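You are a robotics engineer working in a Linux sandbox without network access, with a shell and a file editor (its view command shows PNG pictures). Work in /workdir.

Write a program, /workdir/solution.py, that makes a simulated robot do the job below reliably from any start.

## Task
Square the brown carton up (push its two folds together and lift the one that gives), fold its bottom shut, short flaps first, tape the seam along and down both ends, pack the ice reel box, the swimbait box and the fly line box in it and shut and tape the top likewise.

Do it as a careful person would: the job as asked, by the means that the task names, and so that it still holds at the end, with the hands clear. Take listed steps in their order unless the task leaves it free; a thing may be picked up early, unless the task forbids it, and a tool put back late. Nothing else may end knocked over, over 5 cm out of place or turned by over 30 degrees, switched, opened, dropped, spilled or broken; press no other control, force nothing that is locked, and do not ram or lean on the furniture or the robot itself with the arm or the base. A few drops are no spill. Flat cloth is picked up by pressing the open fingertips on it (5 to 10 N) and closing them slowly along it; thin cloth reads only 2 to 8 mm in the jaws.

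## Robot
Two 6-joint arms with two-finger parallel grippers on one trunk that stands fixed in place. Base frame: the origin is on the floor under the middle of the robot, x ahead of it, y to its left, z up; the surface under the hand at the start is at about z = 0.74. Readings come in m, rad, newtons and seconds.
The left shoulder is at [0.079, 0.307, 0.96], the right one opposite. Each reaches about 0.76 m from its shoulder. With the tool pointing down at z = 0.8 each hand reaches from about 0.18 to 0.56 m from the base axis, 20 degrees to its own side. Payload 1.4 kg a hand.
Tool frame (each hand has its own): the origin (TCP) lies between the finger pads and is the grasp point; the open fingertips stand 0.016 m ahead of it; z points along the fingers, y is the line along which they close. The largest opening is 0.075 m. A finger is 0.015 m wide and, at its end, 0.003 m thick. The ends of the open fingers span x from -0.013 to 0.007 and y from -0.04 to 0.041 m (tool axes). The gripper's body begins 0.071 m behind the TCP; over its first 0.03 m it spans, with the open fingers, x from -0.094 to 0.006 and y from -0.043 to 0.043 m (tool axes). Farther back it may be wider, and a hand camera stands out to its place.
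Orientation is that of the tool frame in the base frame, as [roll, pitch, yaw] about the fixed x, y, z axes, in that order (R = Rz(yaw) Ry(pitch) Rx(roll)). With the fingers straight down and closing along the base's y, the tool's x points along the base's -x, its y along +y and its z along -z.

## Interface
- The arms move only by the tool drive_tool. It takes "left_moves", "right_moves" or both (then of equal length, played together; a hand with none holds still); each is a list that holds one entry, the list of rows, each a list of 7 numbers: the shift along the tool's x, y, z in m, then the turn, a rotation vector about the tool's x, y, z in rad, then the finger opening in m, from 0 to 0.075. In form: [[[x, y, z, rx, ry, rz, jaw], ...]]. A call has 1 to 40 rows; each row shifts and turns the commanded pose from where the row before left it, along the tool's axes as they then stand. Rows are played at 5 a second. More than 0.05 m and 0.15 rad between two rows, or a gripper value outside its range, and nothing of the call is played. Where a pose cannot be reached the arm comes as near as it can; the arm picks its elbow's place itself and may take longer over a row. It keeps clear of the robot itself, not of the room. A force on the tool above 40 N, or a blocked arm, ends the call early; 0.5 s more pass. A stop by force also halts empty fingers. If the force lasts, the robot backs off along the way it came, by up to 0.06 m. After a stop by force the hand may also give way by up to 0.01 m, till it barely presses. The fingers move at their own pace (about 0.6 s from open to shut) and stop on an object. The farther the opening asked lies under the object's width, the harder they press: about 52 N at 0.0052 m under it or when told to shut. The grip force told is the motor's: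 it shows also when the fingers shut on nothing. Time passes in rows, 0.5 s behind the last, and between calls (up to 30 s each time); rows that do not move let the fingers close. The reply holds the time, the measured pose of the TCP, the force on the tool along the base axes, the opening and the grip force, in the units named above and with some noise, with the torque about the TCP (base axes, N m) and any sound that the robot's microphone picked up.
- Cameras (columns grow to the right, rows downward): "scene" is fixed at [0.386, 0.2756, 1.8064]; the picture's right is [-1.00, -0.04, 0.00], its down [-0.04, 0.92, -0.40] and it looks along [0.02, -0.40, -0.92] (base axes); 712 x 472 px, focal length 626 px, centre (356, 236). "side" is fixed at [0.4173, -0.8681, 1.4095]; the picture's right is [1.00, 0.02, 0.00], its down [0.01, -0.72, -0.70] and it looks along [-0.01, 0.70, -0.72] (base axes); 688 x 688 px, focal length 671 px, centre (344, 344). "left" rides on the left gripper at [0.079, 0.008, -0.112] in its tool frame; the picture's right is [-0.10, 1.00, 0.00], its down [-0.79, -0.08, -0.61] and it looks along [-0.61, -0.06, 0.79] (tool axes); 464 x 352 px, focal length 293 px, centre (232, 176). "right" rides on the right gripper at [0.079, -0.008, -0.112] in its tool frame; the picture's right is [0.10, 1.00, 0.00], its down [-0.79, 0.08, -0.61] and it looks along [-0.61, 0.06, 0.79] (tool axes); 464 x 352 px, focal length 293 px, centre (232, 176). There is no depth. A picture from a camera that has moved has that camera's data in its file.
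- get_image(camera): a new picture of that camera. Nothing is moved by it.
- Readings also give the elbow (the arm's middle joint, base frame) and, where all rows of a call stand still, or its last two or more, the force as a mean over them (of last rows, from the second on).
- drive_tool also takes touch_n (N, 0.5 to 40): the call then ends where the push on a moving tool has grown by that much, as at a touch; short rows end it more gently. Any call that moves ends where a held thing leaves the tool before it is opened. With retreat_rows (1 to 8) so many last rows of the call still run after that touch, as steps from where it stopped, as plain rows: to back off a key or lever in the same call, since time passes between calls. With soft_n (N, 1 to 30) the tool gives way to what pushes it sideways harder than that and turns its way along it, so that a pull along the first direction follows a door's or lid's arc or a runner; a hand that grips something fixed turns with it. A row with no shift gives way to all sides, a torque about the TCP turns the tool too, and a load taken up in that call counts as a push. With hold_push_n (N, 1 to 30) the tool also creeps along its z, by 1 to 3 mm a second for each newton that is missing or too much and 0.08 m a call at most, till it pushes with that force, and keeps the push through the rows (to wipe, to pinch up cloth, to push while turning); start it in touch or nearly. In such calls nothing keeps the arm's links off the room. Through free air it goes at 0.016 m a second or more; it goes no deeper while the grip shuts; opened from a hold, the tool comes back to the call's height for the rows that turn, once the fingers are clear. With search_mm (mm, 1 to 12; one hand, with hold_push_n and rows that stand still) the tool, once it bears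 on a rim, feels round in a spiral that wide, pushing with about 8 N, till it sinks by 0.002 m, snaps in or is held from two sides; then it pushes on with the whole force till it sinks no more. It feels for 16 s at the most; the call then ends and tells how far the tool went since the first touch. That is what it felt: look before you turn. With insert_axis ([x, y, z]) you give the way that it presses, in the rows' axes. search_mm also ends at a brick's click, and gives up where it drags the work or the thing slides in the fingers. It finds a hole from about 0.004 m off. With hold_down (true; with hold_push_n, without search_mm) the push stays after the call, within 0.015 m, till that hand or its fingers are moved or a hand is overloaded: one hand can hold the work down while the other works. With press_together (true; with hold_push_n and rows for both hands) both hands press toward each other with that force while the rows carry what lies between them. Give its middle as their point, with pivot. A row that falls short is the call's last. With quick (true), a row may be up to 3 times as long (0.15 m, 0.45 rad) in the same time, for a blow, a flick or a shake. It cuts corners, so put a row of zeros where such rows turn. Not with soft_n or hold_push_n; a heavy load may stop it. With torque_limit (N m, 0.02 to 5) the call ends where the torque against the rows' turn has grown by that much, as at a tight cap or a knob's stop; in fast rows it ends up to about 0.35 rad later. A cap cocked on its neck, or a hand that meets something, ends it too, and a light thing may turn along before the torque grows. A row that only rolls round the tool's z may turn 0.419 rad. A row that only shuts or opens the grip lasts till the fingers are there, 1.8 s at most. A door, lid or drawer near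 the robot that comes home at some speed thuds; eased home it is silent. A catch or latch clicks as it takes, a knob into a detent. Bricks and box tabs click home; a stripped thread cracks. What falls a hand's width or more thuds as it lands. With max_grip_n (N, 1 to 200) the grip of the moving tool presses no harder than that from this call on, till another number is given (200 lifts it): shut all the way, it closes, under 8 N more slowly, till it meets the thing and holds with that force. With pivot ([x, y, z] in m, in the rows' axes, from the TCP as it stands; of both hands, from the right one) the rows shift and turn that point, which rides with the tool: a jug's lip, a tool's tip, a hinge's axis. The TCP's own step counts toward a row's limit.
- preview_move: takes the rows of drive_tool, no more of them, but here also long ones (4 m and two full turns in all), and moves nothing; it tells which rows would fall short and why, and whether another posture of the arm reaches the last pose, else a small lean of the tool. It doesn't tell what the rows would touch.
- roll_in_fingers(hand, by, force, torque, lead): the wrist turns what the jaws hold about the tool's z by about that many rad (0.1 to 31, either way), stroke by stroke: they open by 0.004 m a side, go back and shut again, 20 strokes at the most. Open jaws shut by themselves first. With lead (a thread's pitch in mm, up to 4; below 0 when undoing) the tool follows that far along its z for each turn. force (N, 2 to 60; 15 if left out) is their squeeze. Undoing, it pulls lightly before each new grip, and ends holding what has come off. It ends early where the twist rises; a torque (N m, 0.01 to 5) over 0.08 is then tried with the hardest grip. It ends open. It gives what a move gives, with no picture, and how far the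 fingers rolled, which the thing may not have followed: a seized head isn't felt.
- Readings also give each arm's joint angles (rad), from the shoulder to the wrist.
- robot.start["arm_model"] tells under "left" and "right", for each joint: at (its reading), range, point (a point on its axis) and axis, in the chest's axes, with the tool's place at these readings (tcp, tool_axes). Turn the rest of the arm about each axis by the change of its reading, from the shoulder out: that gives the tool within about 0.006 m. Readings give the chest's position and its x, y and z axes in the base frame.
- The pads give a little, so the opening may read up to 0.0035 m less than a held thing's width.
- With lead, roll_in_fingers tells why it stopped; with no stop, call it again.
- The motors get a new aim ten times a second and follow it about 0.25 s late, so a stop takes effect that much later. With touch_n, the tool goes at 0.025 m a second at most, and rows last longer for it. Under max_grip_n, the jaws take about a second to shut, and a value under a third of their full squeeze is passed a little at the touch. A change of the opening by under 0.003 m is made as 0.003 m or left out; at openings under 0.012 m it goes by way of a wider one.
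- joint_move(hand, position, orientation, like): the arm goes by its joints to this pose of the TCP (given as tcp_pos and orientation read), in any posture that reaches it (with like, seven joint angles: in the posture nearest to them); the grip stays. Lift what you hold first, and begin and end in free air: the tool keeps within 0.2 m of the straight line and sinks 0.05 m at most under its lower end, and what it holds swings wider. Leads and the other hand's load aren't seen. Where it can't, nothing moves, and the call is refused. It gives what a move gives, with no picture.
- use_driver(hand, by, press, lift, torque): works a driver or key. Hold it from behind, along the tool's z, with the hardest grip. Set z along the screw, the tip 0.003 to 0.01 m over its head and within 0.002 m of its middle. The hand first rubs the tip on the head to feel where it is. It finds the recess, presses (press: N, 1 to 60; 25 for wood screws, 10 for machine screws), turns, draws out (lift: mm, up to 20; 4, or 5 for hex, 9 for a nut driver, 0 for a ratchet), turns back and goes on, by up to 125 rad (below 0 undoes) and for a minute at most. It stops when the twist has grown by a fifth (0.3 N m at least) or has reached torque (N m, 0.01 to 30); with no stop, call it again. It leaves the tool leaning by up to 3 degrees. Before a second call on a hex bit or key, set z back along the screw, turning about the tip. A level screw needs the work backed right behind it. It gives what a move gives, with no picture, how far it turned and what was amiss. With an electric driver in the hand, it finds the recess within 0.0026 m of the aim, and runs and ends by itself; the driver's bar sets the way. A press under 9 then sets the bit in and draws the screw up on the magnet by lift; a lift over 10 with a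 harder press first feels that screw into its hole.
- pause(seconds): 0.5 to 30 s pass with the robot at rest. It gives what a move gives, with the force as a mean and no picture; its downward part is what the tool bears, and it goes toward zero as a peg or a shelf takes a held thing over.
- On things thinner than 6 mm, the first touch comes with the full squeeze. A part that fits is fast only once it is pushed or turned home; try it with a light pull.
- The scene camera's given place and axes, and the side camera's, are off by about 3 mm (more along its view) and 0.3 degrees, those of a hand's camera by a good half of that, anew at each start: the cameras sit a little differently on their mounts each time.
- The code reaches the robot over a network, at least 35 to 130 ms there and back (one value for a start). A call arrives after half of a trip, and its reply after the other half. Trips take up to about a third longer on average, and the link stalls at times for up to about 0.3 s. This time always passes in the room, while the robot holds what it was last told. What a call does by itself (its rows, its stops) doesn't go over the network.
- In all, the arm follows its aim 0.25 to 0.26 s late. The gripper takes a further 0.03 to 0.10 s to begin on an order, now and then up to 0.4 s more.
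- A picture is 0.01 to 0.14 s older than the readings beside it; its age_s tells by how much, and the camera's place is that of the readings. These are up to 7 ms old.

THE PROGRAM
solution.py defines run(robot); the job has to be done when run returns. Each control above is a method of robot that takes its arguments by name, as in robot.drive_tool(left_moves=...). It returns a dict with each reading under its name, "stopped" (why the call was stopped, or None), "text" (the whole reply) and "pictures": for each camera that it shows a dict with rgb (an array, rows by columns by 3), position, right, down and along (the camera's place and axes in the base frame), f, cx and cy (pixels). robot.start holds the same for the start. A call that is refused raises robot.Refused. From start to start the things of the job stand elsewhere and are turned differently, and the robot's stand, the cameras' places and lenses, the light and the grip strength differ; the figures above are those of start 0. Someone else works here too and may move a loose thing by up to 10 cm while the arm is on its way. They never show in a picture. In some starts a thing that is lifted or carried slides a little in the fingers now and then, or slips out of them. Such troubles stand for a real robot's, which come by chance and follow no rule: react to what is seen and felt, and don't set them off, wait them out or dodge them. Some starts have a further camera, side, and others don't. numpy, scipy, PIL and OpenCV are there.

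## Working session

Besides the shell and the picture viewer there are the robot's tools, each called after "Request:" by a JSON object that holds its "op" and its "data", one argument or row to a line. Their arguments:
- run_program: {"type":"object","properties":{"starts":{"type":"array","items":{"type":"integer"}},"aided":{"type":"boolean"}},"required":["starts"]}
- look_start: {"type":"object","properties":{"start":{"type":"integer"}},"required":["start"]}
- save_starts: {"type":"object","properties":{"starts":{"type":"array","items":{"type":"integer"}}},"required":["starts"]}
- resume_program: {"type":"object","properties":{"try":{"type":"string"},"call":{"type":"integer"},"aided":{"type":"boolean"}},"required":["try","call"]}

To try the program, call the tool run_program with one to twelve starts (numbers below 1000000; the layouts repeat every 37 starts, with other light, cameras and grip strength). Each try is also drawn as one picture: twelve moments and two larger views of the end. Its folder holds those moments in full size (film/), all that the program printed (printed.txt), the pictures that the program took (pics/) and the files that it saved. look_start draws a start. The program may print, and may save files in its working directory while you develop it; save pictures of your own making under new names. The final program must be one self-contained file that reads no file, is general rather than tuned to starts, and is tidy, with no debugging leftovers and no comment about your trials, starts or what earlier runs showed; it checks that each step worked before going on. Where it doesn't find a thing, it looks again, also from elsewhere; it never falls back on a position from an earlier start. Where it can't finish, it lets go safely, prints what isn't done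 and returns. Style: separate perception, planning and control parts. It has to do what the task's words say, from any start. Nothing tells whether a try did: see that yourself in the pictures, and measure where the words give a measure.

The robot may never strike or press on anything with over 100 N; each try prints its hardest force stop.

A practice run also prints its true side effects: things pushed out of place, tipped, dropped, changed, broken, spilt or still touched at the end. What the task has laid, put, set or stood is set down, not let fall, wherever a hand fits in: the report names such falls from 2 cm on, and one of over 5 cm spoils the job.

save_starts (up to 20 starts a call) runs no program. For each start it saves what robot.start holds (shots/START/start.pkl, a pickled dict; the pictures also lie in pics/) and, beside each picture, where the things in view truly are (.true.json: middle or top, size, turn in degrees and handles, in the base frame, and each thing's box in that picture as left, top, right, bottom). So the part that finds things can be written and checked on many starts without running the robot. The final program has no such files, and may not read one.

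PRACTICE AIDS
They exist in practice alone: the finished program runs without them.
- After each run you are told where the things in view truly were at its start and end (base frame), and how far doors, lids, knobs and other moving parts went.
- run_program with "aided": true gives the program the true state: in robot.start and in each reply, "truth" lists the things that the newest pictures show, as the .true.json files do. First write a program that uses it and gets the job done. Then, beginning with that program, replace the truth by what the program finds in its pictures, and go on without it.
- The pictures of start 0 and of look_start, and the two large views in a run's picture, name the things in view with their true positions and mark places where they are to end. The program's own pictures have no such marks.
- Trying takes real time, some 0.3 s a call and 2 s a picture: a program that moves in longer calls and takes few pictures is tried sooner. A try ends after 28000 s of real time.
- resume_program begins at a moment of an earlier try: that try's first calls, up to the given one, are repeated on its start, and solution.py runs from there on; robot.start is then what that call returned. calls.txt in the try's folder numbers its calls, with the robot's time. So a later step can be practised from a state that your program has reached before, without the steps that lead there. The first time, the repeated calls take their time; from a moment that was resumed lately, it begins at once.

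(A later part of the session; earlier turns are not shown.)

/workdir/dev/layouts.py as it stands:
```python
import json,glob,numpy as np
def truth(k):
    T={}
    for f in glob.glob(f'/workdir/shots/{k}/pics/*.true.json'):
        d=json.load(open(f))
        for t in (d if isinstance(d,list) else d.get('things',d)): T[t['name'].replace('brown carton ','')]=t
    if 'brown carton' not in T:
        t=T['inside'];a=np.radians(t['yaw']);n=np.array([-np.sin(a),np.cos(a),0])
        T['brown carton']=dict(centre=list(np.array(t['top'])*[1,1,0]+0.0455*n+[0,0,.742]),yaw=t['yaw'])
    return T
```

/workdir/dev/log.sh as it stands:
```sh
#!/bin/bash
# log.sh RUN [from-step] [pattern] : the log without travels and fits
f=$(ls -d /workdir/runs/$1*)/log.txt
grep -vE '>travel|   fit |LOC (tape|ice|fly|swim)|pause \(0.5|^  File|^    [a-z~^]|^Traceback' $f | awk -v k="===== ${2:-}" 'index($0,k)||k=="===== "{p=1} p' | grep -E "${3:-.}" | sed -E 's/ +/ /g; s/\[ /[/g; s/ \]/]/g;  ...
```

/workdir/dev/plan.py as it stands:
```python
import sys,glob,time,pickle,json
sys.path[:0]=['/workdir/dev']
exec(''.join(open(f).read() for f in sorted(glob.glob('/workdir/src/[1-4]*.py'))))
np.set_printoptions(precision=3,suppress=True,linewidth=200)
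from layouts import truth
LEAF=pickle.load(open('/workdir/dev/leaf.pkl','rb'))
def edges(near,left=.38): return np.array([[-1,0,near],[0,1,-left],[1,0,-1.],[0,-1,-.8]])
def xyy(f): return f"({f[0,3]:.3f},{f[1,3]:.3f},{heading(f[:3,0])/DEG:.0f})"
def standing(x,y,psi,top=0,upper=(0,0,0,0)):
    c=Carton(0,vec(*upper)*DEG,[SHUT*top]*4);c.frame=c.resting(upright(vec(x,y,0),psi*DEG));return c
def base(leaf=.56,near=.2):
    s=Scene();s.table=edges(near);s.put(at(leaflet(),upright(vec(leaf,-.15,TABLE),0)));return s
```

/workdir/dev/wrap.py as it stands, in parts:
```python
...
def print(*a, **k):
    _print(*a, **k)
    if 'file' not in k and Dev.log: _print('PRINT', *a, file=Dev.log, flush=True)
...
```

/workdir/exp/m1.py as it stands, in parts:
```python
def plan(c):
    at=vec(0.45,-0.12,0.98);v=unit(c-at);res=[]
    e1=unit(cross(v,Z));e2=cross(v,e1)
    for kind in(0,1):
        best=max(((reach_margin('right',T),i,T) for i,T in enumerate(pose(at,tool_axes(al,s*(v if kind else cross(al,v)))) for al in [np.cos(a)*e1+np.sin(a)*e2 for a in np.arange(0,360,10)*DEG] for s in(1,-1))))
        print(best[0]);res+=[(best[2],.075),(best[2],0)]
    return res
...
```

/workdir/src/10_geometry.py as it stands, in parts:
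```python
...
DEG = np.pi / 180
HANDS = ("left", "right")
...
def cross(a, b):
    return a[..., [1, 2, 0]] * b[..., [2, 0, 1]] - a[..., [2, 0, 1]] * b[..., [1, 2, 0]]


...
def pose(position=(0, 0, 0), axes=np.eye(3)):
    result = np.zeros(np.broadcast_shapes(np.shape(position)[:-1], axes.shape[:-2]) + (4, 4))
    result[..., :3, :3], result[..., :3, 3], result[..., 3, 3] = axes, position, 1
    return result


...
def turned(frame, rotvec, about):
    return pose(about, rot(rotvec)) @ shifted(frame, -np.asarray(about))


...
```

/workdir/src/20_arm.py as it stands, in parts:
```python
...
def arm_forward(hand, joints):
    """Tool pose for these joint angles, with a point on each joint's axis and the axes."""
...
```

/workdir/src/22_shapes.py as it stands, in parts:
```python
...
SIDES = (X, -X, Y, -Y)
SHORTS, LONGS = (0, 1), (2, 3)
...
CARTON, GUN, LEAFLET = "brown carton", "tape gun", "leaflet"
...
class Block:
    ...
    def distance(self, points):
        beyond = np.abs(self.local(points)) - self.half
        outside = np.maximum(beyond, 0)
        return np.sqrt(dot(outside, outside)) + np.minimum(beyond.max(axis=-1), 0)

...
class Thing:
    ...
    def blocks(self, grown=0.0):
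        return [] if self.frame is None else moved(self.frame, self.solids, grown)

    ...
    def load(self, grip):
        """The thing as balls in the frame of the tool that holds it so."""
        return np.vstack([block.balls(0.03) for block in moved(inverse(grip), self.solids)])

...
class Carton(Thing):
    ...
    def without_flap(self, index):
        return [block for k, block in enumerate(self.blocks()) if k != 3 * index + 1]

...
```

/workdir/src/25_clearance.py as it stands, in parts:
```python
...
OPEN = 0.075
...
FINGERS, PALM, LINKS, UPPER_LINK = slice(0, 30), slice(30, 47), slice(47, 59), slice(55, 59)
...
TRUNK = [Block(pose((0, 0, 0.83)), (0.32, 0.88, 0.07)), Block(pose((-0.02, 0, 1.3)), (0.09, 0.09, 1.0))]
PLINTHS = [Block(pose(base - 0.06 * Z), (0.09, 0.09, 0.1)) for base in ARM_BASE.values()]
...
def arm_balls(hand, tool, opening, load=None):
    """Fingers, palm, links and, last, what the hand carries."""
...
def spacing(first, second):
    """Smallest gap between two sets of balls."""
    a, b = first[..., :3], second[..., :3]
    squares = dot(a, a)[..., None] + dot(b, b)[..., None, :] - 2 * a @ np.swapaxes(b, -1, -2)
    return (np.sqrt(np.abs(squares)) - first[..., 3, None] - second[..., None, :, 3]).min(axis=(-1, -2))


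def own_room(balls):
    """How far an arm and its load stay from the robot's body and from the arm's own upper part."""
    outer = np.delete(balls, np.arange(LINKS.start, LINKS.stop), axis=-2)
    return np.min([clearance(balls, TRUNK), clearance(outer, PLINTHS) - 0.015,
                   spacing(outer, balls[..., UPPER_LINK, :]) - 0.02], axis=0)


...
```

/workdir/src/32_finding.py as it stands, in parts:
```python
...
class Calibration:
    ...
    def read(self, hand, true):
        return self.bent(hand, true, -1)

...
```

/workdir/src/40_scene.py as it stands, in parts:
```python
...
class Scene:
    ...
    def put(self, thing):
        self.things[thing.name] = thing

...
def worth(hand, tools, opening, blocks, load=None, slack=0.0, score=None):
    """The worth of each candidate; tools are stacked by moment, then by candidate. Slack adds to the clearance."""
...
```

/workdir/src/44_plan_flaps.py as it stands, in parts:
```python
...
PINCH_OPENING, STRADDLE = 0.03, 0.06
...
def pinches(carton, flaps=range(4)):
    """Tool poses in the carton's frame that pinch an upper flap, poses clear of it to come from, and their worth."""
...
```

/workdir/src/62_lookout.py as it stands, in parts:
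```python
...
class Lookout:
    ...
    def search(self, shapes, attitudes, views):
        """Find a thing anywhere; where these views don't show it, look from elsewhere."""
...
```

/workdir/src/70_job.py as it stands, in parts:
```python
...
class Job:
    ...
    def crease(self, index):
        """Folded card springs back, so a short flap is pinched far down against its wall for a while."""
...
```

Request:
{"op": "run_program", "data": {
  "starts": [5,6],
  "aided": true
}}

```text
start 5: the program ran to its end; ended at 42 s after 330 calls; force stops 0; side effects: none; picture: runs/075_start5/film.png
truly, at the start (base frame, m): brown carton middle [0.411, -0.037, 0.742], turned -76.0 degrees; ice reel box middle [0.404, 0.22, 0.76], turned -75.0 degrees; brown carton inside top [0.367, -0.048, 0.818], turned -76.0 degrees; swimbait box middle [0.392, 0.356, 0.755], turned 152.0 degrees; fly line box middle [0.561, 0.262, 0.757], turned 23.0 degrees; brown carton left bottom flap middle [0.32, -0.024, 0.748], turned to 0.0 degrees (shut 90.0, open 0.0); brown carton front bottom flap middle [0.325, -0.059, 0.742], turned to 0.0 degrees (shut 90.0, open 0.0); brown carton left wall middle [0.402, -0.003, 0.748], turned to 2.0 degrees (shut 90.0, open 0.0); brown carton back bottom flap middle [0.362, -0.205, 0.751], turned to 0.0 degrees (shut 90.0, open 0.0); brown carton left top flap middle [0.484, 0.018, 0.748], turned to 0.0 degrees (shut 90.0, open 0.0); brown carton back wall middle [0.448, -0.183, 0.751], turned to 178.0 degrees (shut 90.0, open 0.0); brown carton right bottom flap middle [0.374, -0.238, 0.744], turned to -0.0 degrees (shut 90.0, open 0.0); brown carton front top flap middle [0.497, -0.015, 0.742], turned to 0.0 degrees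 (shut 90.0, open 0.0); brown carton right wall middle [0.456, -0.217, 0.744], turned to 2.0 degrees (shut 90.0, open 0.0); brown carton back top flap middle [0.534, -0.161, 0.751], turned to 0.0 degrees (shut 90.0, open 0.0); brown carton right top flap middle [0.539, -0.196, 0.744], turned to -0.0 degrees (shut 90.0, open 0.0)
truly, at the end (base frame, m): brown carton middle [0.411, -0.037, 0.742], turned -76.0 degrees; ice reel box middle [0.404, 0.22, 0.76], turned -75.0 degrees; brown carton inside top [0.367, -0.048, 0.818], turned -76.0 degrees; swimbait box middle [0.392, 0.356, 0.755], turned 152.0 degrees; fly line box middle [0.561, 0.262, 0.757], turned 23.0 degrees; brown carton left bottom flap middle [0.32, -0.024, 0.748], turned to 0.0 degrees (shut 90.0, open 0.0); brown carton front bottom flap middle [0.325, -0.059, 0.742], turned to 0.0 degrees (shut 90.0, open 0.0); brown carton left wall middle [0.402, -0.003, 0.748], turned to 2.0 degrees (shut 90.0, open 0.0); brown carton back bottom flap middle [0.362, -0.205, 0.751], turned to 0.0 degrees (shut 90.0, open 0.0); brown carton left top flap middle [0.484, 0.018, 0.748], turned to 0.0 degrees (shut 90.0, open 0.0); brown carton back wall middle [0.448, -0.183, 0.751], turned to 178.0 degrees (shut 90.0, open 0.0); brown carton right bottom flap middle [0.374, -0.238, 0.744], turned to -0.0 degrees (shut 90.0, open 0.0); brown carton front top flap middle [0.497, -0.015, 0.742], turned to 0.0 degrees (shut 90.0, open 0.0); brown carton right wall middle [0.456, -0.217, 0.744], turned to 2.0 degrees (shut 90.0, open 0.0); brown carton back top flap middle [0.534, -0.161, 0.751], turned to 0.0 degrees (shut 90.0, open 0.0); brown carton right top flap middle [0.539, -0.196, 0.744], turned to -0.0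 degrees (shut 90.0, open 0.0)
truly, parts that move: brown carton left bottom flap turns from 90 (shut) to 0 (open) degrees: 0 at the start, 0 to 0 on the way, 0 at the end; brown carton front bottom flap turns from 90 (shut) to 0 (open) degrees: 0 at the start, 0 to 0 on the way, 0 at the end; brown carton left wall turns from 90 (shut) to 0 (open) degrees: 2 at the start, 2 to 2 on the way, 2 at the end; brown carton back bottom flap turns from 90 (shut) to 0 (open) degrees: 0 at the start, 0 to 0 on the way, 0 at the end; brown carton left top flap turns from 90 (shut) to 0 (open) degrees: 0 at the start, 0 to 0 on the way, 0 at the end; brown carton back wall turns from 90 (shut) to 0 (open) degrees: 178 at the start, 178 to 178 on the way, 178 at the end; brown carton right bottom flap turns from 90 (shut) to 0 (open) degrees: -0 at the start, -0 to -0 on the way, -0 at the end; brown carton front top flap turns from 90 (shut) to 0 (open) degrees: 0 at the start, 0 to 0 on the way, 0 at the end
right hand would fall short: row 9, 10, 11, 12, 13, 14, 15, 16, 17, 18, 39, 40 (row 9: the arm would meet the other arm; short by 0.018 m and 0.07 rad; no clear posture reaches the last pose from here)
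every row is in reach

start 6: the program ran to its end; ended at 22 s after 330 calls; force stops 0; side effects: none; picture: runs/075_start6/film.png
truly, at the start (base frame, m): brown carton middle [0.513, -0.082, 0.742], turned -70.0 degrees; ice reel box middle [0.385, 0.119, 0.76], turned -17.0 degrees; brown carton inside top [0.471, -0.097, 0.818], turned -70.0 degrees; swimbait box middle [0.479, 0.261, 0.755], turned 169.0 degrees; fly line box middle [0.648, 0.121, 0.757], turned -174.0 degrees; brown carton front bottom flap middle [0.43, -0.113, 0.742], turned to 0.0 degrees (shut 90.0, open 0.0); brown carton left bottom flap middle [0.421, -0.078, 0.748], turned to 0.0 degrees (shut 90.0, open 0.0); brown carton back bottom flap middle [0.481, -0.253, 0.751], turned to 0.0 degrees (shut 90.0, open 0.0); brown carton left wall middle [0.501, -0.049, 0.748], turned to 2.0 degrees (shut 90.0, open 0.0); brown carton right bottom flap middle [0.497, -0.285, 0.744], turned to -0.0 degrees (shut 90.0, open 0.0); brown carton back wall middle [0.564, -0.223, 0.751], turned to 178.0 degrees (shut 90.0, open 0.0); brown carton right wall middle [0.576, -0.256, 0.744], turned to 2.0 degrees (shut 90.0, open 0.0); brown carton left top flap middle [0.581, -0.02, 0.748], turned to 0.0 degrees (shut 90.0, open 0.0); brown carton front top flap middle [0.597, -0.052, 0.742], turned to 0.0 degrees (shut 90.0, open 0.0); brown carton back top flap middle [0.648, -0.193, 0.751], turned to 0.0 degrees (shut 90.0, open 0.0); brown carton right top flap middle [0.656, -0.227, 0.744], turned to -0.0 degrees (shut 90.0, open 0.0)
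truly, at the end (base frame, m): brown carton middle [0.513, -0.082, 0.742], turned -70.0 degrees; ice reel box middle [0.385, 0.119, 0.76], turned -17.0 degrees; brown carton inside top [0.471, -0.097, 0.818], turned -70.0 degrees; swimbait box middle [0.479, 0.261, 0.755], turned 169.0 degrees; fly line box middle [0.648, 0.121, 0.757], turned -174.0 degrees; brown carton front bottom flap middle [0.43, -0.113, 0.742], turned to 0.0 degrees (shut 90.0, open 0.0); brown carton left bottom flap middle [0.421, -0.078, 0.748], turned to 0.0 degrees (shut 90.0, open 0.0); brown carton back bottom flap middle [0.481, -0.253, 0.751], turned to 0.0 degrees (shut 90.0, open 0.0); brown carton left wall middle [0.501, -0.049, 0.748], turned to 2.0 degrees (shut 90.0, open 0.0); brown carton right bottom flap middle [0.497, -0.285, 0.744], turned to -0.0 degrees (shut 90.0, open 0.0); brown carton back wall middle [0.564, -0.223, 0.751], turned to 178.0 degrees (shut 90.0, open 0.0); brown carton right wall middle [0.576, -0.256, 0.744], turned to 2.0 degrees (shut 90.0, open 0.0); brown carton left top flap middle [0.581, -0.02, 0.748], turned to 0.0 degrees (shut 90.0, open 0.0); brown carton front top flap middle [0.597, -0.052, 0.742], turned to 0.0 degrees (shut 90.0, open 0.0); brown carton back top flap middle [0.648, -0.193, 0.751], turned to 0.0 degrees (shut 90.0, open 0.0); brown carton right top flap middle [0.656, -0.227, 0.744], turned to -0.0 degrees (shut 90.0, open 0.0)
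truly, parts that move: brown carton front bottom flap turns from 90 (shut) to 0 (open) degrees: 0 at the start, 0 to 0 on the way, 0 at the end; brown carton left bottom flap turns from 90 (shut) to 0 (open) degrees: 0 at the start, 0 to 0 on the way, 0 at the end; brown carton back bottom flap turns from 90 (shut) to 0 (open) degrees: 0 at the start, 0 to 0 on the way, 0 at the end; brown carton left wall turns from 90 (shut) to 0 (open) degrees: 2 at the start, 2 to 2 on the way, 2 at the end; brown carton right bottom flap turns from 90 (shut) to 0 (open) degrees: -0 at the start, -0 to -0 on the way, -0 at the end; brown carton back wall turns from 90 (shut) to 0 (open) degrees: 178 at the start, 178 to 178 on the way, 178 at the end; brown carton right wall turns from 90 (shut) to 0 (open) degrees: 2 at the start, 2 to 2 on the way, 2 at the end; brown carton left top flap turns from 90 (shut) to 0 (open) degrees: 0 at the start, 0 to 0 on the way, 0 at the end
right hand would fall short: row 6, 7, 8, 9, 10, 11, 12, 13, 14, 15, 16, 17, 18, 19, 20, 21, 22, 23, 24, 25, 26, 27, 28, 29, 30, 31, 32, 33, 34, 35, 36, 37, 38, 39, 40 (row 6: the arm would meet the other arm; short by 0.009 m and 0.087 rad; no clear posture reaches the last pose from here)
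right hand would fall short: row 5, 6, 7, 8, 9, 10, 11, 12, 13, 14, 15, 16, 17, 18, 19, 20, 21, 22, 23, 24, 25, 26, 27, 28, 29, 30, 31, 32, 33, 34, 35, 36, 37, 38, 39, 40 (row 5: the arm would meet the other arm; short by 0.015 m and 0.07 rad; no clear posture reaches the last pose from here)
```

```bash
cd /workdir; cat > dev/body.py <<'E'
exec(open('/workdir/dev/plan.py').read())
import re,collections
data=sum((pickle.load(open(f,'rb')) for f in sys.argv[1:]),[]) if __name__=='__main__' else []
def parse(data):
    ok=[];edge=collections.defaultdict(list)
    for line,text in data:
        m=re.search(r'\(row (\d+): ([^;)]*)',text)
        if not m:
            if 'every row' in text: ok+=list(line[12:])
            else: print(text[:100])
            continue
        k=int(m[1])-1; ok+=list(line[12:max(k,12)]); edge[m[2]].append((line[k-1],line[k],k))
    return np.array(ok),edge
ok,edge=parse(data); print(len(ok),{k:len(v) for k,v in edge.items()})
E
python3 dev/body.py runs/075_start5/b1.pkl runs/075_start6/b1.pkl
```

```text
12563 {'the arm would meet the other arm': 147, "the arm can't take that pose from this posture": 28, "the arm would meet the robot's body": 252, 'joint 2 at its end (1 is at the shoulder': 2, 'joint 6 at its end (1 is at the shoulder': 1}
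```

```bash
cd /workdir; cat > /tmp/a.py <<'E'
import sys; sys.argv=['x','/workdir/runs/075_start5/b1.pkl','/workdir/runs/075_start6/b1.pkl']
exec(open('/workdir/dev/body.py').read())
E_=edge["the arm would meet the robot's body"]
J=np.array([e[1] for e in E_]); T=arm_forward('right',J)[0]; B=arm_balls('right',T,OPEN)
Tok=arm_forward('right',ok)[0]; Bok=arm_balls('right',Tok,OPEN)
r=own_room(B); print('own_room at first refused', np.percentile(r,[0,10,25,50,75,90,97,100])); print('ok', np.percentile(own_room(Bok),[0,1,5]))
groups={'fing':slice(0,30),'palm':slice(30,39),'motor':slice(39,42),'cam':slice(42,47),'wrist':slice(47,49),'fore':slice(49,55),'upper':slice(55,58)}
def table(B):
    out={}
    for bn,blk in zip(('plat','col','plL','plR'),TRUNK+PLINTHS):
        d=blk.distance(B[...,:3])-B[...,3]
        for g,s in groups.items(): out[bn,g]=d[:,s].min(axis=1)
    for g in ('fing','palm','motor','cam'): out['up',g]=spacing(B[:,groups[g]],B[:,UPPER_LINK])
    return out
a,b=table(B),table(Bok); keys=list(a)
least={k:b[k].min() for k in keys}
ex=np.array([a[k]-least[k] for k in keys]); who=ex.argmin(axis=0)
for i,k in enumerate(keys):
    if (who==i).any() or least[k]<.03: print(k,'least ok %.3f'%least[k],'n',(who==i).sum(), np.percentile(a[k][who==i],[0,50,90,100]) if (who==i).any() else '')
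for i in np.argsort(-r)[:12]: print(r[i].round(3),keys[who[i]],a[keys[who[i]]][i].round(3),T[i,:3,3],T[i,:3,2].round(1),J[i].round(1))
E
python3 /tmp/a.py
```

```text
12563 {'the arm would meet the other arm': 147, "the arm can't take that pose from this posture": 28, "the arm would meet the robot's body": 252, 'joint 2 at its end (1 is at the shoulder': 2, 'joint 6 at its end (1 is at the shoulder': 1}
own_room at first refused [-0.054 -0.024 -0.015 -0.008 -0.003  0.001  0.004  0.045]
ok [-0.062 -0.019  0.002]
('plat', 'fing') least ok -0.007 n 103 [-0.016 -0.005  0.002  0.009]
('plat', 'palm') least ok -0.004 n 11 [-0.009 -0.001  0.005  0.005]
('plat', 'motor') least ok -0.007 n 5 [-0.013 -0.009 -0.009 -0.009]
('plat', 'cam') least ok -0.014 n 55 [-0.027 -0.008  0.001  0.013]
('plat', 'wrist') least ok -0.007 n 12 [-0.018 -0.01  -0.002 -0.001]
('plat', 'fore') least ok -0.004 n 14 [-0.012 -0.005 -0.     0.003]
('plat', 'upper') least ok 0.038 n 1 [0.03 0.03 0.03 0.03]
('col', 'fing') least ok 0.001 n 1 [-0.006 -0.006 -0.006 -0.006]
('col', 'palm') least ok 0.013 n 0 
('col', 'motor') least ok 0.008 n 0 
('col', 'cam') least ok -0.019 n 2 [-0.054 -0.033 -0.016 -0.012]
('col', 'wrist') least ok 0.021 n 0 
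('col', 'fore') least ok 0.010 n 4 [0.022 0.035 0.058 0.063]
('plR', 'fing') least ok -0.007 n 5 [-0.014  0.014  0.02   0.023]
('plR', 'palm') least ok 0.003 n 4 [-0.003  0.007  0.017  0.02 ]
('plR', 'motor') least ok 0.004 n 0 
('plR', 'cam') least ok -0.009 n 3 [-0.024 -0.024 -0.     0.006]
('plR', 'wrist') least ok -0.002 n 0 
('plR', 'fore') least ok 0.021 n 1 [0.036 0.036 0.036 0.036]
('plR', 'upper') least ok -0.024 n 3 [-0.019 -0.011 -0.009 -0.009]
('up', 'fing') least ok -0.042 n 0 
('up', 'palm') least ok -0.010 n 5 [-0.004 -0.001  0.005  0.005]
('up', 'motor') least ok -0.006 n 4 [-0.017 -0.007 -0.004 -0.003]
('up', 'cam') least ok -0.018 n 19 [-0.011 -0.006  0.002  0.005]
0.045 ('col', 'fore') 0.063 [ 0.116 -0.294  1.435] [ 0.9 -0.3  0.4] [-0.9 -1.1  1.5  0.7  0.5 -1.4]
0.045 ('col', 'fore') 0.046 [ 0.124 -0.309  1.373] [ 0.5 -0.8  0.3] [-1.  -1.1  1.5  0.9  0.   1.3]
0.022 ('col', 'fore') 0.022 [ 0.111 -0.274  1.299] [ 0.7 -0.7  0.2] [-1.  -1.2  1.5  1.1  0.2  0.4]
0.006 ('plat', 'cam') 0.013 [ 0.195 -0.193  0.904] [ 0.9 -0.1 -0.5] [ 1.4 -0.6  2.7  0.9 -1.   1.3]
0.005 ('plat', 'fing') 0.005 [ 0.241 -0.403  0.81 ] [-0.2 -0.9 -0.3] [ 0.3  1.   2.3  0.9 -1.  -1. ]
0.005 ('plat', 'fing') 0.005 [ 0.22  -0.258  0.801] [-0.4 -0.4 -0.8] [ 0.6  0.5  2.2  1.  -0.1 -1.2]
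0.004 ('plat', 'fing') 0.004 [ 0.176 -0.047  0.757] [-0.5  0.1 -0.9] [0.8 0.7 2.1 0.6 0.4 1.3]
0.004 ('plat', 'fing') 0.004 [ 0.228 -0.396  0.891] [-0.2 -0.9 -0.3] [ 0.4  0.6  2.4  1.2 -0.9 -0.7]
0.004 ('plat', 'cam') 0.004 [ 0.265 -0.177  0.792] [ 0.4 -0.4 -0.8] [ 0.8  0.1  2.6  0.4 -0.6  1.8]
0.004 ('plat', 'fing') 0.004 [ 0.225 -0.212  0.866] [-0.   1.  -0.1] [-0.5  0.9  2.3  1.2  1.1  0.3]
0.004 ('plR', 'fore') 0.036 [ 0.265 -0.367  0.773] [ 0.4 -0.6 -0.7] [ 0.   0.1  3.  -0.4 -0.6  0.8]
0.003 ('plat', 'fing') 0.003 [ 0.202 -0.04   0.793] [ 0. -0. -1.] [ 0.9  0.4  2.2  0.6 -0.   1.6]
```

```bash
cd /workdir; cat > dev/st27.py <<'E'
exec(open('/workdir/dev/plan.py').read())
def study(place):
    sc=base(.6); c=standing(*place); sc.put(c); out=f'{place}'
    for index in SHORTS:
        side=SIDES[index]; G,H,fits=pinches(c,[index]); 
        for hand in HANDS:
            s=worth(hand,c.frame@np.array([H,G]),PINCH_OPENING,sc.blocks(CARTON),score=fits); o=f' first {s.max():.2f}'
            for a in range(15,106,15):
                T=c.frame@turned(pose(),a*DEG*cross(side,Z),crease(side))@G
                s=worth(hand,[T],.012,sc.blocks(CARTON)+c.without_flap(index),score=s,slack=.002); o+=f' {a}:{s.max():.2f}'
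                if s.max()<0: break
            out+=f'\n   flap{index} {hand}'+o
    for index in LONGS:
        G,H,fits=pinches(c,[index])
        out+=f'\n   long{index} '+' '.join(f"{hand} {worth(hand,c.frame@np.array([H,G]),PINCH_OPENING,sc.blocks(CARTON),score=fits).max():.2f}" for hand in HANDS)
    return out
for p in eval(sys.argv[1]): print(study(p))
E
time python3 dev/st27.py "[(.425,-.19,-45),(.40,-.15,-45),(.40,-.1,-70),(.42,-.19,-30),(.42,-.05,-90)]"
```

```text
(0.425, -0.19, -45)
   flap0 left first -4.44 15:-4.44
   flap0 right first 0.38 15:0.37 30:0.36 45:0.35 60:0.06 75:-0.01
   flap1 left first -0.52 15:-0.98
   flap1 right first 0.40 15:0.39 30:0.39 45:0.34 60:-0.01
   long2 left 0.39 right 0.19
   long3 left 0.38 right 0.28
(0.4, -0.15, -45)
   flap0 left first -3.54 15:-3.54
   flap0 right first 0.39 15:0.39 30:0.39 45:0.37 60:0.06 75:-0.01
   flap1 left first -0.18 15:-0.42
   flap1 right first 0.40 15:0.39 30:0.39 45:0.36 60:-0.01
   long2 left 0.40 right 0.07
   long3 left 0.39 right 0.25
(0.4, -0.1, -70)
   flap0 left first -2.00 15:-2.00
   flap0 right first 0.40 15:0.39 30:0.39 45:0.37 60:0.06 75:-0.01
   flap1 left first 0.28 15:0.25 30:-0.10
   flap1 right first 0.40 15:0.39 30:0.39 45:0.37 60:0.06 75:-0.01
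   long2 left 0.38 right -0.29
   long3 left 0.40 right 0.18
(0.42, -0.19, -30)
   flap0 left first -3.15 15:-3.15
   flap0 right first 0.36 15:0.36 30:0.36 45:0.27 60:-0.01
   flap1 left first 0.29 15:0.16 30:-0.85
   flap1 right first 0.39 15:0.39 30:0.38 45:0.24 60:-0.01
   long2 left 0.39 right 0.33
   long3 left 0.32 right 0.38
(0.42, -0.05, -90)
   flap0 left first 0.30 15:0.30 30:0.27 45:0.06 60:-0.08
   flap0 right first 0.40 15:0.39 30:0.39 45:0.33 60:-0.01
   flap1 left first 0.39 15:0.39 30:0.36 45:0.12 60:-0.02
   flap1 right first 0.38 15:0.37 30:0.36 45:0.28 60:-0.01
   long2 left 0.32 right 0.29
   long3 left 0.38 right 0.37
real	0m5.700s
user	0m5.662s
sys	0m0.160s
```

```bash
cd /workdir; W=210 dev/log.sh 074_start0 5 'LOC C|FLAPS|fold:|PRINT' | head -16; echo; W=210 dev/log.sh 074_start2 5 'LOC C|FLAPS|fold:|PRINT|=====' | head -30
```

```text
[149 275s] fold:2562 | r[.493 -.235 .918] e[14 6 15] 4.6d F[2 -4 10] g0 | l[0.33 -.094 .903] e[2 -3 5] 1.4d F[-1 4 2] g0 f8:fbf+0 f11:rbf-2 w48 b 6 2 -2 0 t 0 0 2 -1 @.402,-.132,.866 y174 t90
[151 283s] fold:2565 | r[.507 -.264 1.007] e[0 -1 1] 0.7d F[-2 0 0] g0 | l[.315 -0.07 .903] e[0 1 -1] 0.5d F[2 -2 0] g0 w68 b 1 2 -1 0 t 0 0 1 0 @.398,-.129,.866 y174 t90
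[160 296s] FLAPS (.364,-.198,.867,-6) err[1.8 -0.5 1] -0.1d lean-22.0 up[2 2 -2 1] w68 b 1 2 -1 0 t 0 0 1 0 @.398,-.129,.866 y174 t90
[183 333s] fold:2562 | r[0.49 -.233 .911] e[7 4 9] 2.3d F[1 -2 9] g0 | l[.335 -.086 .898] e[1 0 2] 0.4d F[-1 2 0] g0 f2:rbf-1 f0:rw-4 w32 b 4 1 -2 0 t 0 0 2 0 @.452,-.119,.866 y169 t90
[185 340s] fold:2565 | r[.511 -.261 1.008] e[0 -1 2] 0.6d F[-2 0 -1] g0 | l[.323 -.063 .902] e[0 1 -1] 0.6d F[1 -1 -1] g0 w58 b 2 1 -2 0 t 0 0 1 0 @.452,-.111,.866 y172 t90
[194 353s] FLAPS (.404,-.170,.867,-9) err[1.3 -0.6 1] -0.6d lean-31.9 up[1 1 -1 0] w58 b 2 1 -2 0 t 0 0 1 0 @.452,-.111,.866 y172 t90
[218 398s] fold:2562 | r[.486 -.237 .914] e[10 5 12] 3.5d F[1 -3 8] g0 | l[.323 -.097 .903] e[0 -1 1] 0.6d F[0 -1 0] g0 f11:rbf-1 f2:rw-1 w37 b 6 2 -3 0 t 0 0 3 0 @.430,-.127,.866 y173 t90
[220 406s] fold:2565 | r[.503 -.265 1.008] e[-1 -1 2] 0.6d F[-2 0 -2] g0 | l[.311 -.074 .903] e[1 0 -1] 0.5d F[0 -1 -1] g0 w60 b 2 1 -1 0 t 0 0 1 0 @.427,-.120,.866 y176 t90
[229 422s] FLAPS (.386,-.184,.867,-4) err[1.3 0 1] -0.5d lean-30.5 up[1 1 -1 0] w60 b 2 1 -1 0 t 0 0 1 0 @.427,-.120,.866 y176 t90
[252 462s] fold:2562 | r[.503 -.215 .927] e[23 12 29] 8.5d F[-5 -5 25] g0 P15:bbf-1 | l[0.34 -.086 .901] e[0 -1 2] 0.4d F[0 0 0] g0 f0:rw+3 w41 b 1 0 -1 2 t -6 0 10 -7 @.473,-.093,.870 y179 t93
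[254 470s] fold:2565 | r[.509 -.257 1.013] e[0 -1 2] 0.7d F[-2 0 -2] g0 | l[.332 -.062 .905] e[1 0 0] 0.6d F[0 -2 0] g0 w60 b 1 -1 -1 2 t -1 0 1 -1 @.465,-.091,.866 y178 t90
[263 479s] FLAPS (.426,-.155,.867,-2) err[1.6 0.2 1] -0.1d lean-30.7 up[1 0 -1 1] w60 b 1 -1 -1 2 t -1 0 1 -1 @.465,-.091,.866 y178 t90
PRINT FAILED 5 folding the bottoms short flaps ^^^^^^^^

[152 274s] ===== 5 folding the bottoms short flaps real=346
[178 311s] fold:2562 | r[.496 -.233 .932] e[35 -4 30] 10.0d F[-1 -2 15] g0 f5:lbf-7 | l[.322 -.096 .902] e[-1 1 2] 0.7d F[0 -1 1] g0 f0:rw+2 w85 b 65 0 -4 0 t 0 0 4 -1 @.475,-.124,.866 y143 t90
[180 319s] fold:2565 | r[.487 -.236 .992] e[2 -2 -3] 0.6d F[0 0 -1] g0 | l[.303 -.078 .903] e[-2 2 -1] 0.6d F[0 -2 0] g0 w86 b 36 0 -2 0 t 0 0 1 0 @.464,-.119,.866 y143 t90
[190 325s] FLAPS (.417,-.176,.867,-37) err[2.9 1.5 1] -0.3d lean-3.7 up[40 0 0 2] w86 b 36 0 -2 0 t 0 0 1 0 @.464,-.119,.866 y143 t90
[198 337s] fold:2562 | r[.457 -.224 .911] e[13 -3 7] 3.4d F[1 0 4] g0 f1:lbf0 | l[.312 -.096 .903] e[0 -1 -1] 0.1d F[-1 2 0] g0 f0:rw+1 w87 b 113 0 -2 0 t 0 0 1 0 @.464,-.121,.866 y142 t90
[200 345s] fold:2565 | r[.468 -.227 .989] e[2 -1 -6] 0.4d F[-1 0 -1] g0 | l[0.29 -0.08 .905] e[0 -1 -1] 0.7d F[1 -1 0] g0 w87 b 66 0 -2 0 t 0 0 1 0 @.467,-.119,.866 y143 t90
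[210 351s] FLAPS (.416,-.195,.867,-49) err[2.7 2.4 1] -3.4d lean-0.4 up[68 1 -1 1] w87 b 65 0 -1 0 t 0 0 1 0 @.471,-.147,.866 y135 t90
[229 384s] FLAPS (.417,-.202,.867,-45) err[3.2 2.9 1] -2.8d lean-0.3 up[92 0 0 1] w88 b 90 0 -1 0 t 0 0 1 0 @.468,-.151,.866 y138 t90
[237 411s] fold:2562 | l[.355 -.136 .895] e[7 -10 11] 3.6d F[2 -1 2] g0 f1:rbf-2 | r[.505 -.301 .906] e[1 -1 -3] 0.6d F[-2 1 1] g0 w87 b 90 124 -1 0 t 0 0 1 0 @.441,-.126,.889 y138 t89
[239 419s] fold:2565 | l[.338 -.124 1.002] e[0 -1 -2] 0.4d F[0 0 -1] g0 | r[.523 -.318 .906] e[1 -1 -2] 0.5d F[-2 2 1] g0 w87 b 89 74 -1 0 t 0 0 1 0 @.446,-.128,.866 y140 t90
[249 426s] FLAPS (.396,-.180,.867,-41) err[2.6 4.3 1] -0.7d lean-1.8 up[90 73 -2 1] w87 b 89 74 -1 0 t 0 0 1 0 @.446,-.128,.866 y140 t90
[269 464s] FLAPS (.389,-.179,.867,-45) err[2.6 1.7 1] -1.9d lean-1.4 up[92 92 1 0] w87 b 89 93 -1 0 t 0 0 1 0 @.442,-.128,.866 y137 t90
[270 466s] ===== 6 folding the bottoms long flaps real=589
[294 508s] fold:2562 | l[.436 -.157 .928] e[19 -1 25] 7.2d F[3 2 8] g0 f0:fbf-6 | r[.361 -.255 .916] e[-1 -2 -1] 0.3d F[0 0 -1] g0 f0:bw-5 f4:bbf0 w90 b 89 90 83 0 t 0 0 0 4 @.471,-.136,.866 y138 t90
[296 516s] fold:2565 | l[.451 -.152 1.001] e[1 1 0] 0.6d F[-1 4 -1] g0 | r[0.34 -.278 .914] e[1 -2 -1] 0.4d F[2 -1 -1] g0 w87 b 89 90 48 0 t 0 0 0 2 @.474,-.141,.866 y138 t90
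[305 524s] FLAPS (.423,-.192,.867,-42) err[3.6 3.4 1] +0.1d lean-3.0 up[92 92 48 0] w87 b 89 90 48 0 t 0 0 0 2 @.474,-.141,.866 y138 t90
[312 544s] fold:2562 | r[.405 -.221 0.94] e[-4 -12 6] 2.8d F[-1 -2 9] g0 f8:fbf+1 f0:bbf-2 | l[.474 -.123 .909] e[2 1 -1] 0.6d F[1 1 0] g0 w87 b 89 90 48 84 t 0 0 4 1 @.470,-.145,.866 y140 t90
[314 551s] fold:2565 | r[.391 -.237 1.012] e[-2 -2 0] 0.5d F[-2 0 0] g0 | l[.497 -.101 .911] e[1 -1 2] 0.6d F[-3 2 0] g0 w87 b 89 90 48 48 t 0 0 2 0 @.470,-.145,.866 y140 t90
[323 560s] FLAPS (.420,-.198,.867,-41) err[2.6 3.2 1] -0.4d lean-2.4 up[92 92 48 48] w87 b 89 90 48 48 t 0 0 2 0 @.470,-.145,.866 y140 t90
[324 562s] ===== 7 taping the bottom real=702
PRINT FAILED 7 taping the bottom after(s, r, *a, **k); return r
```

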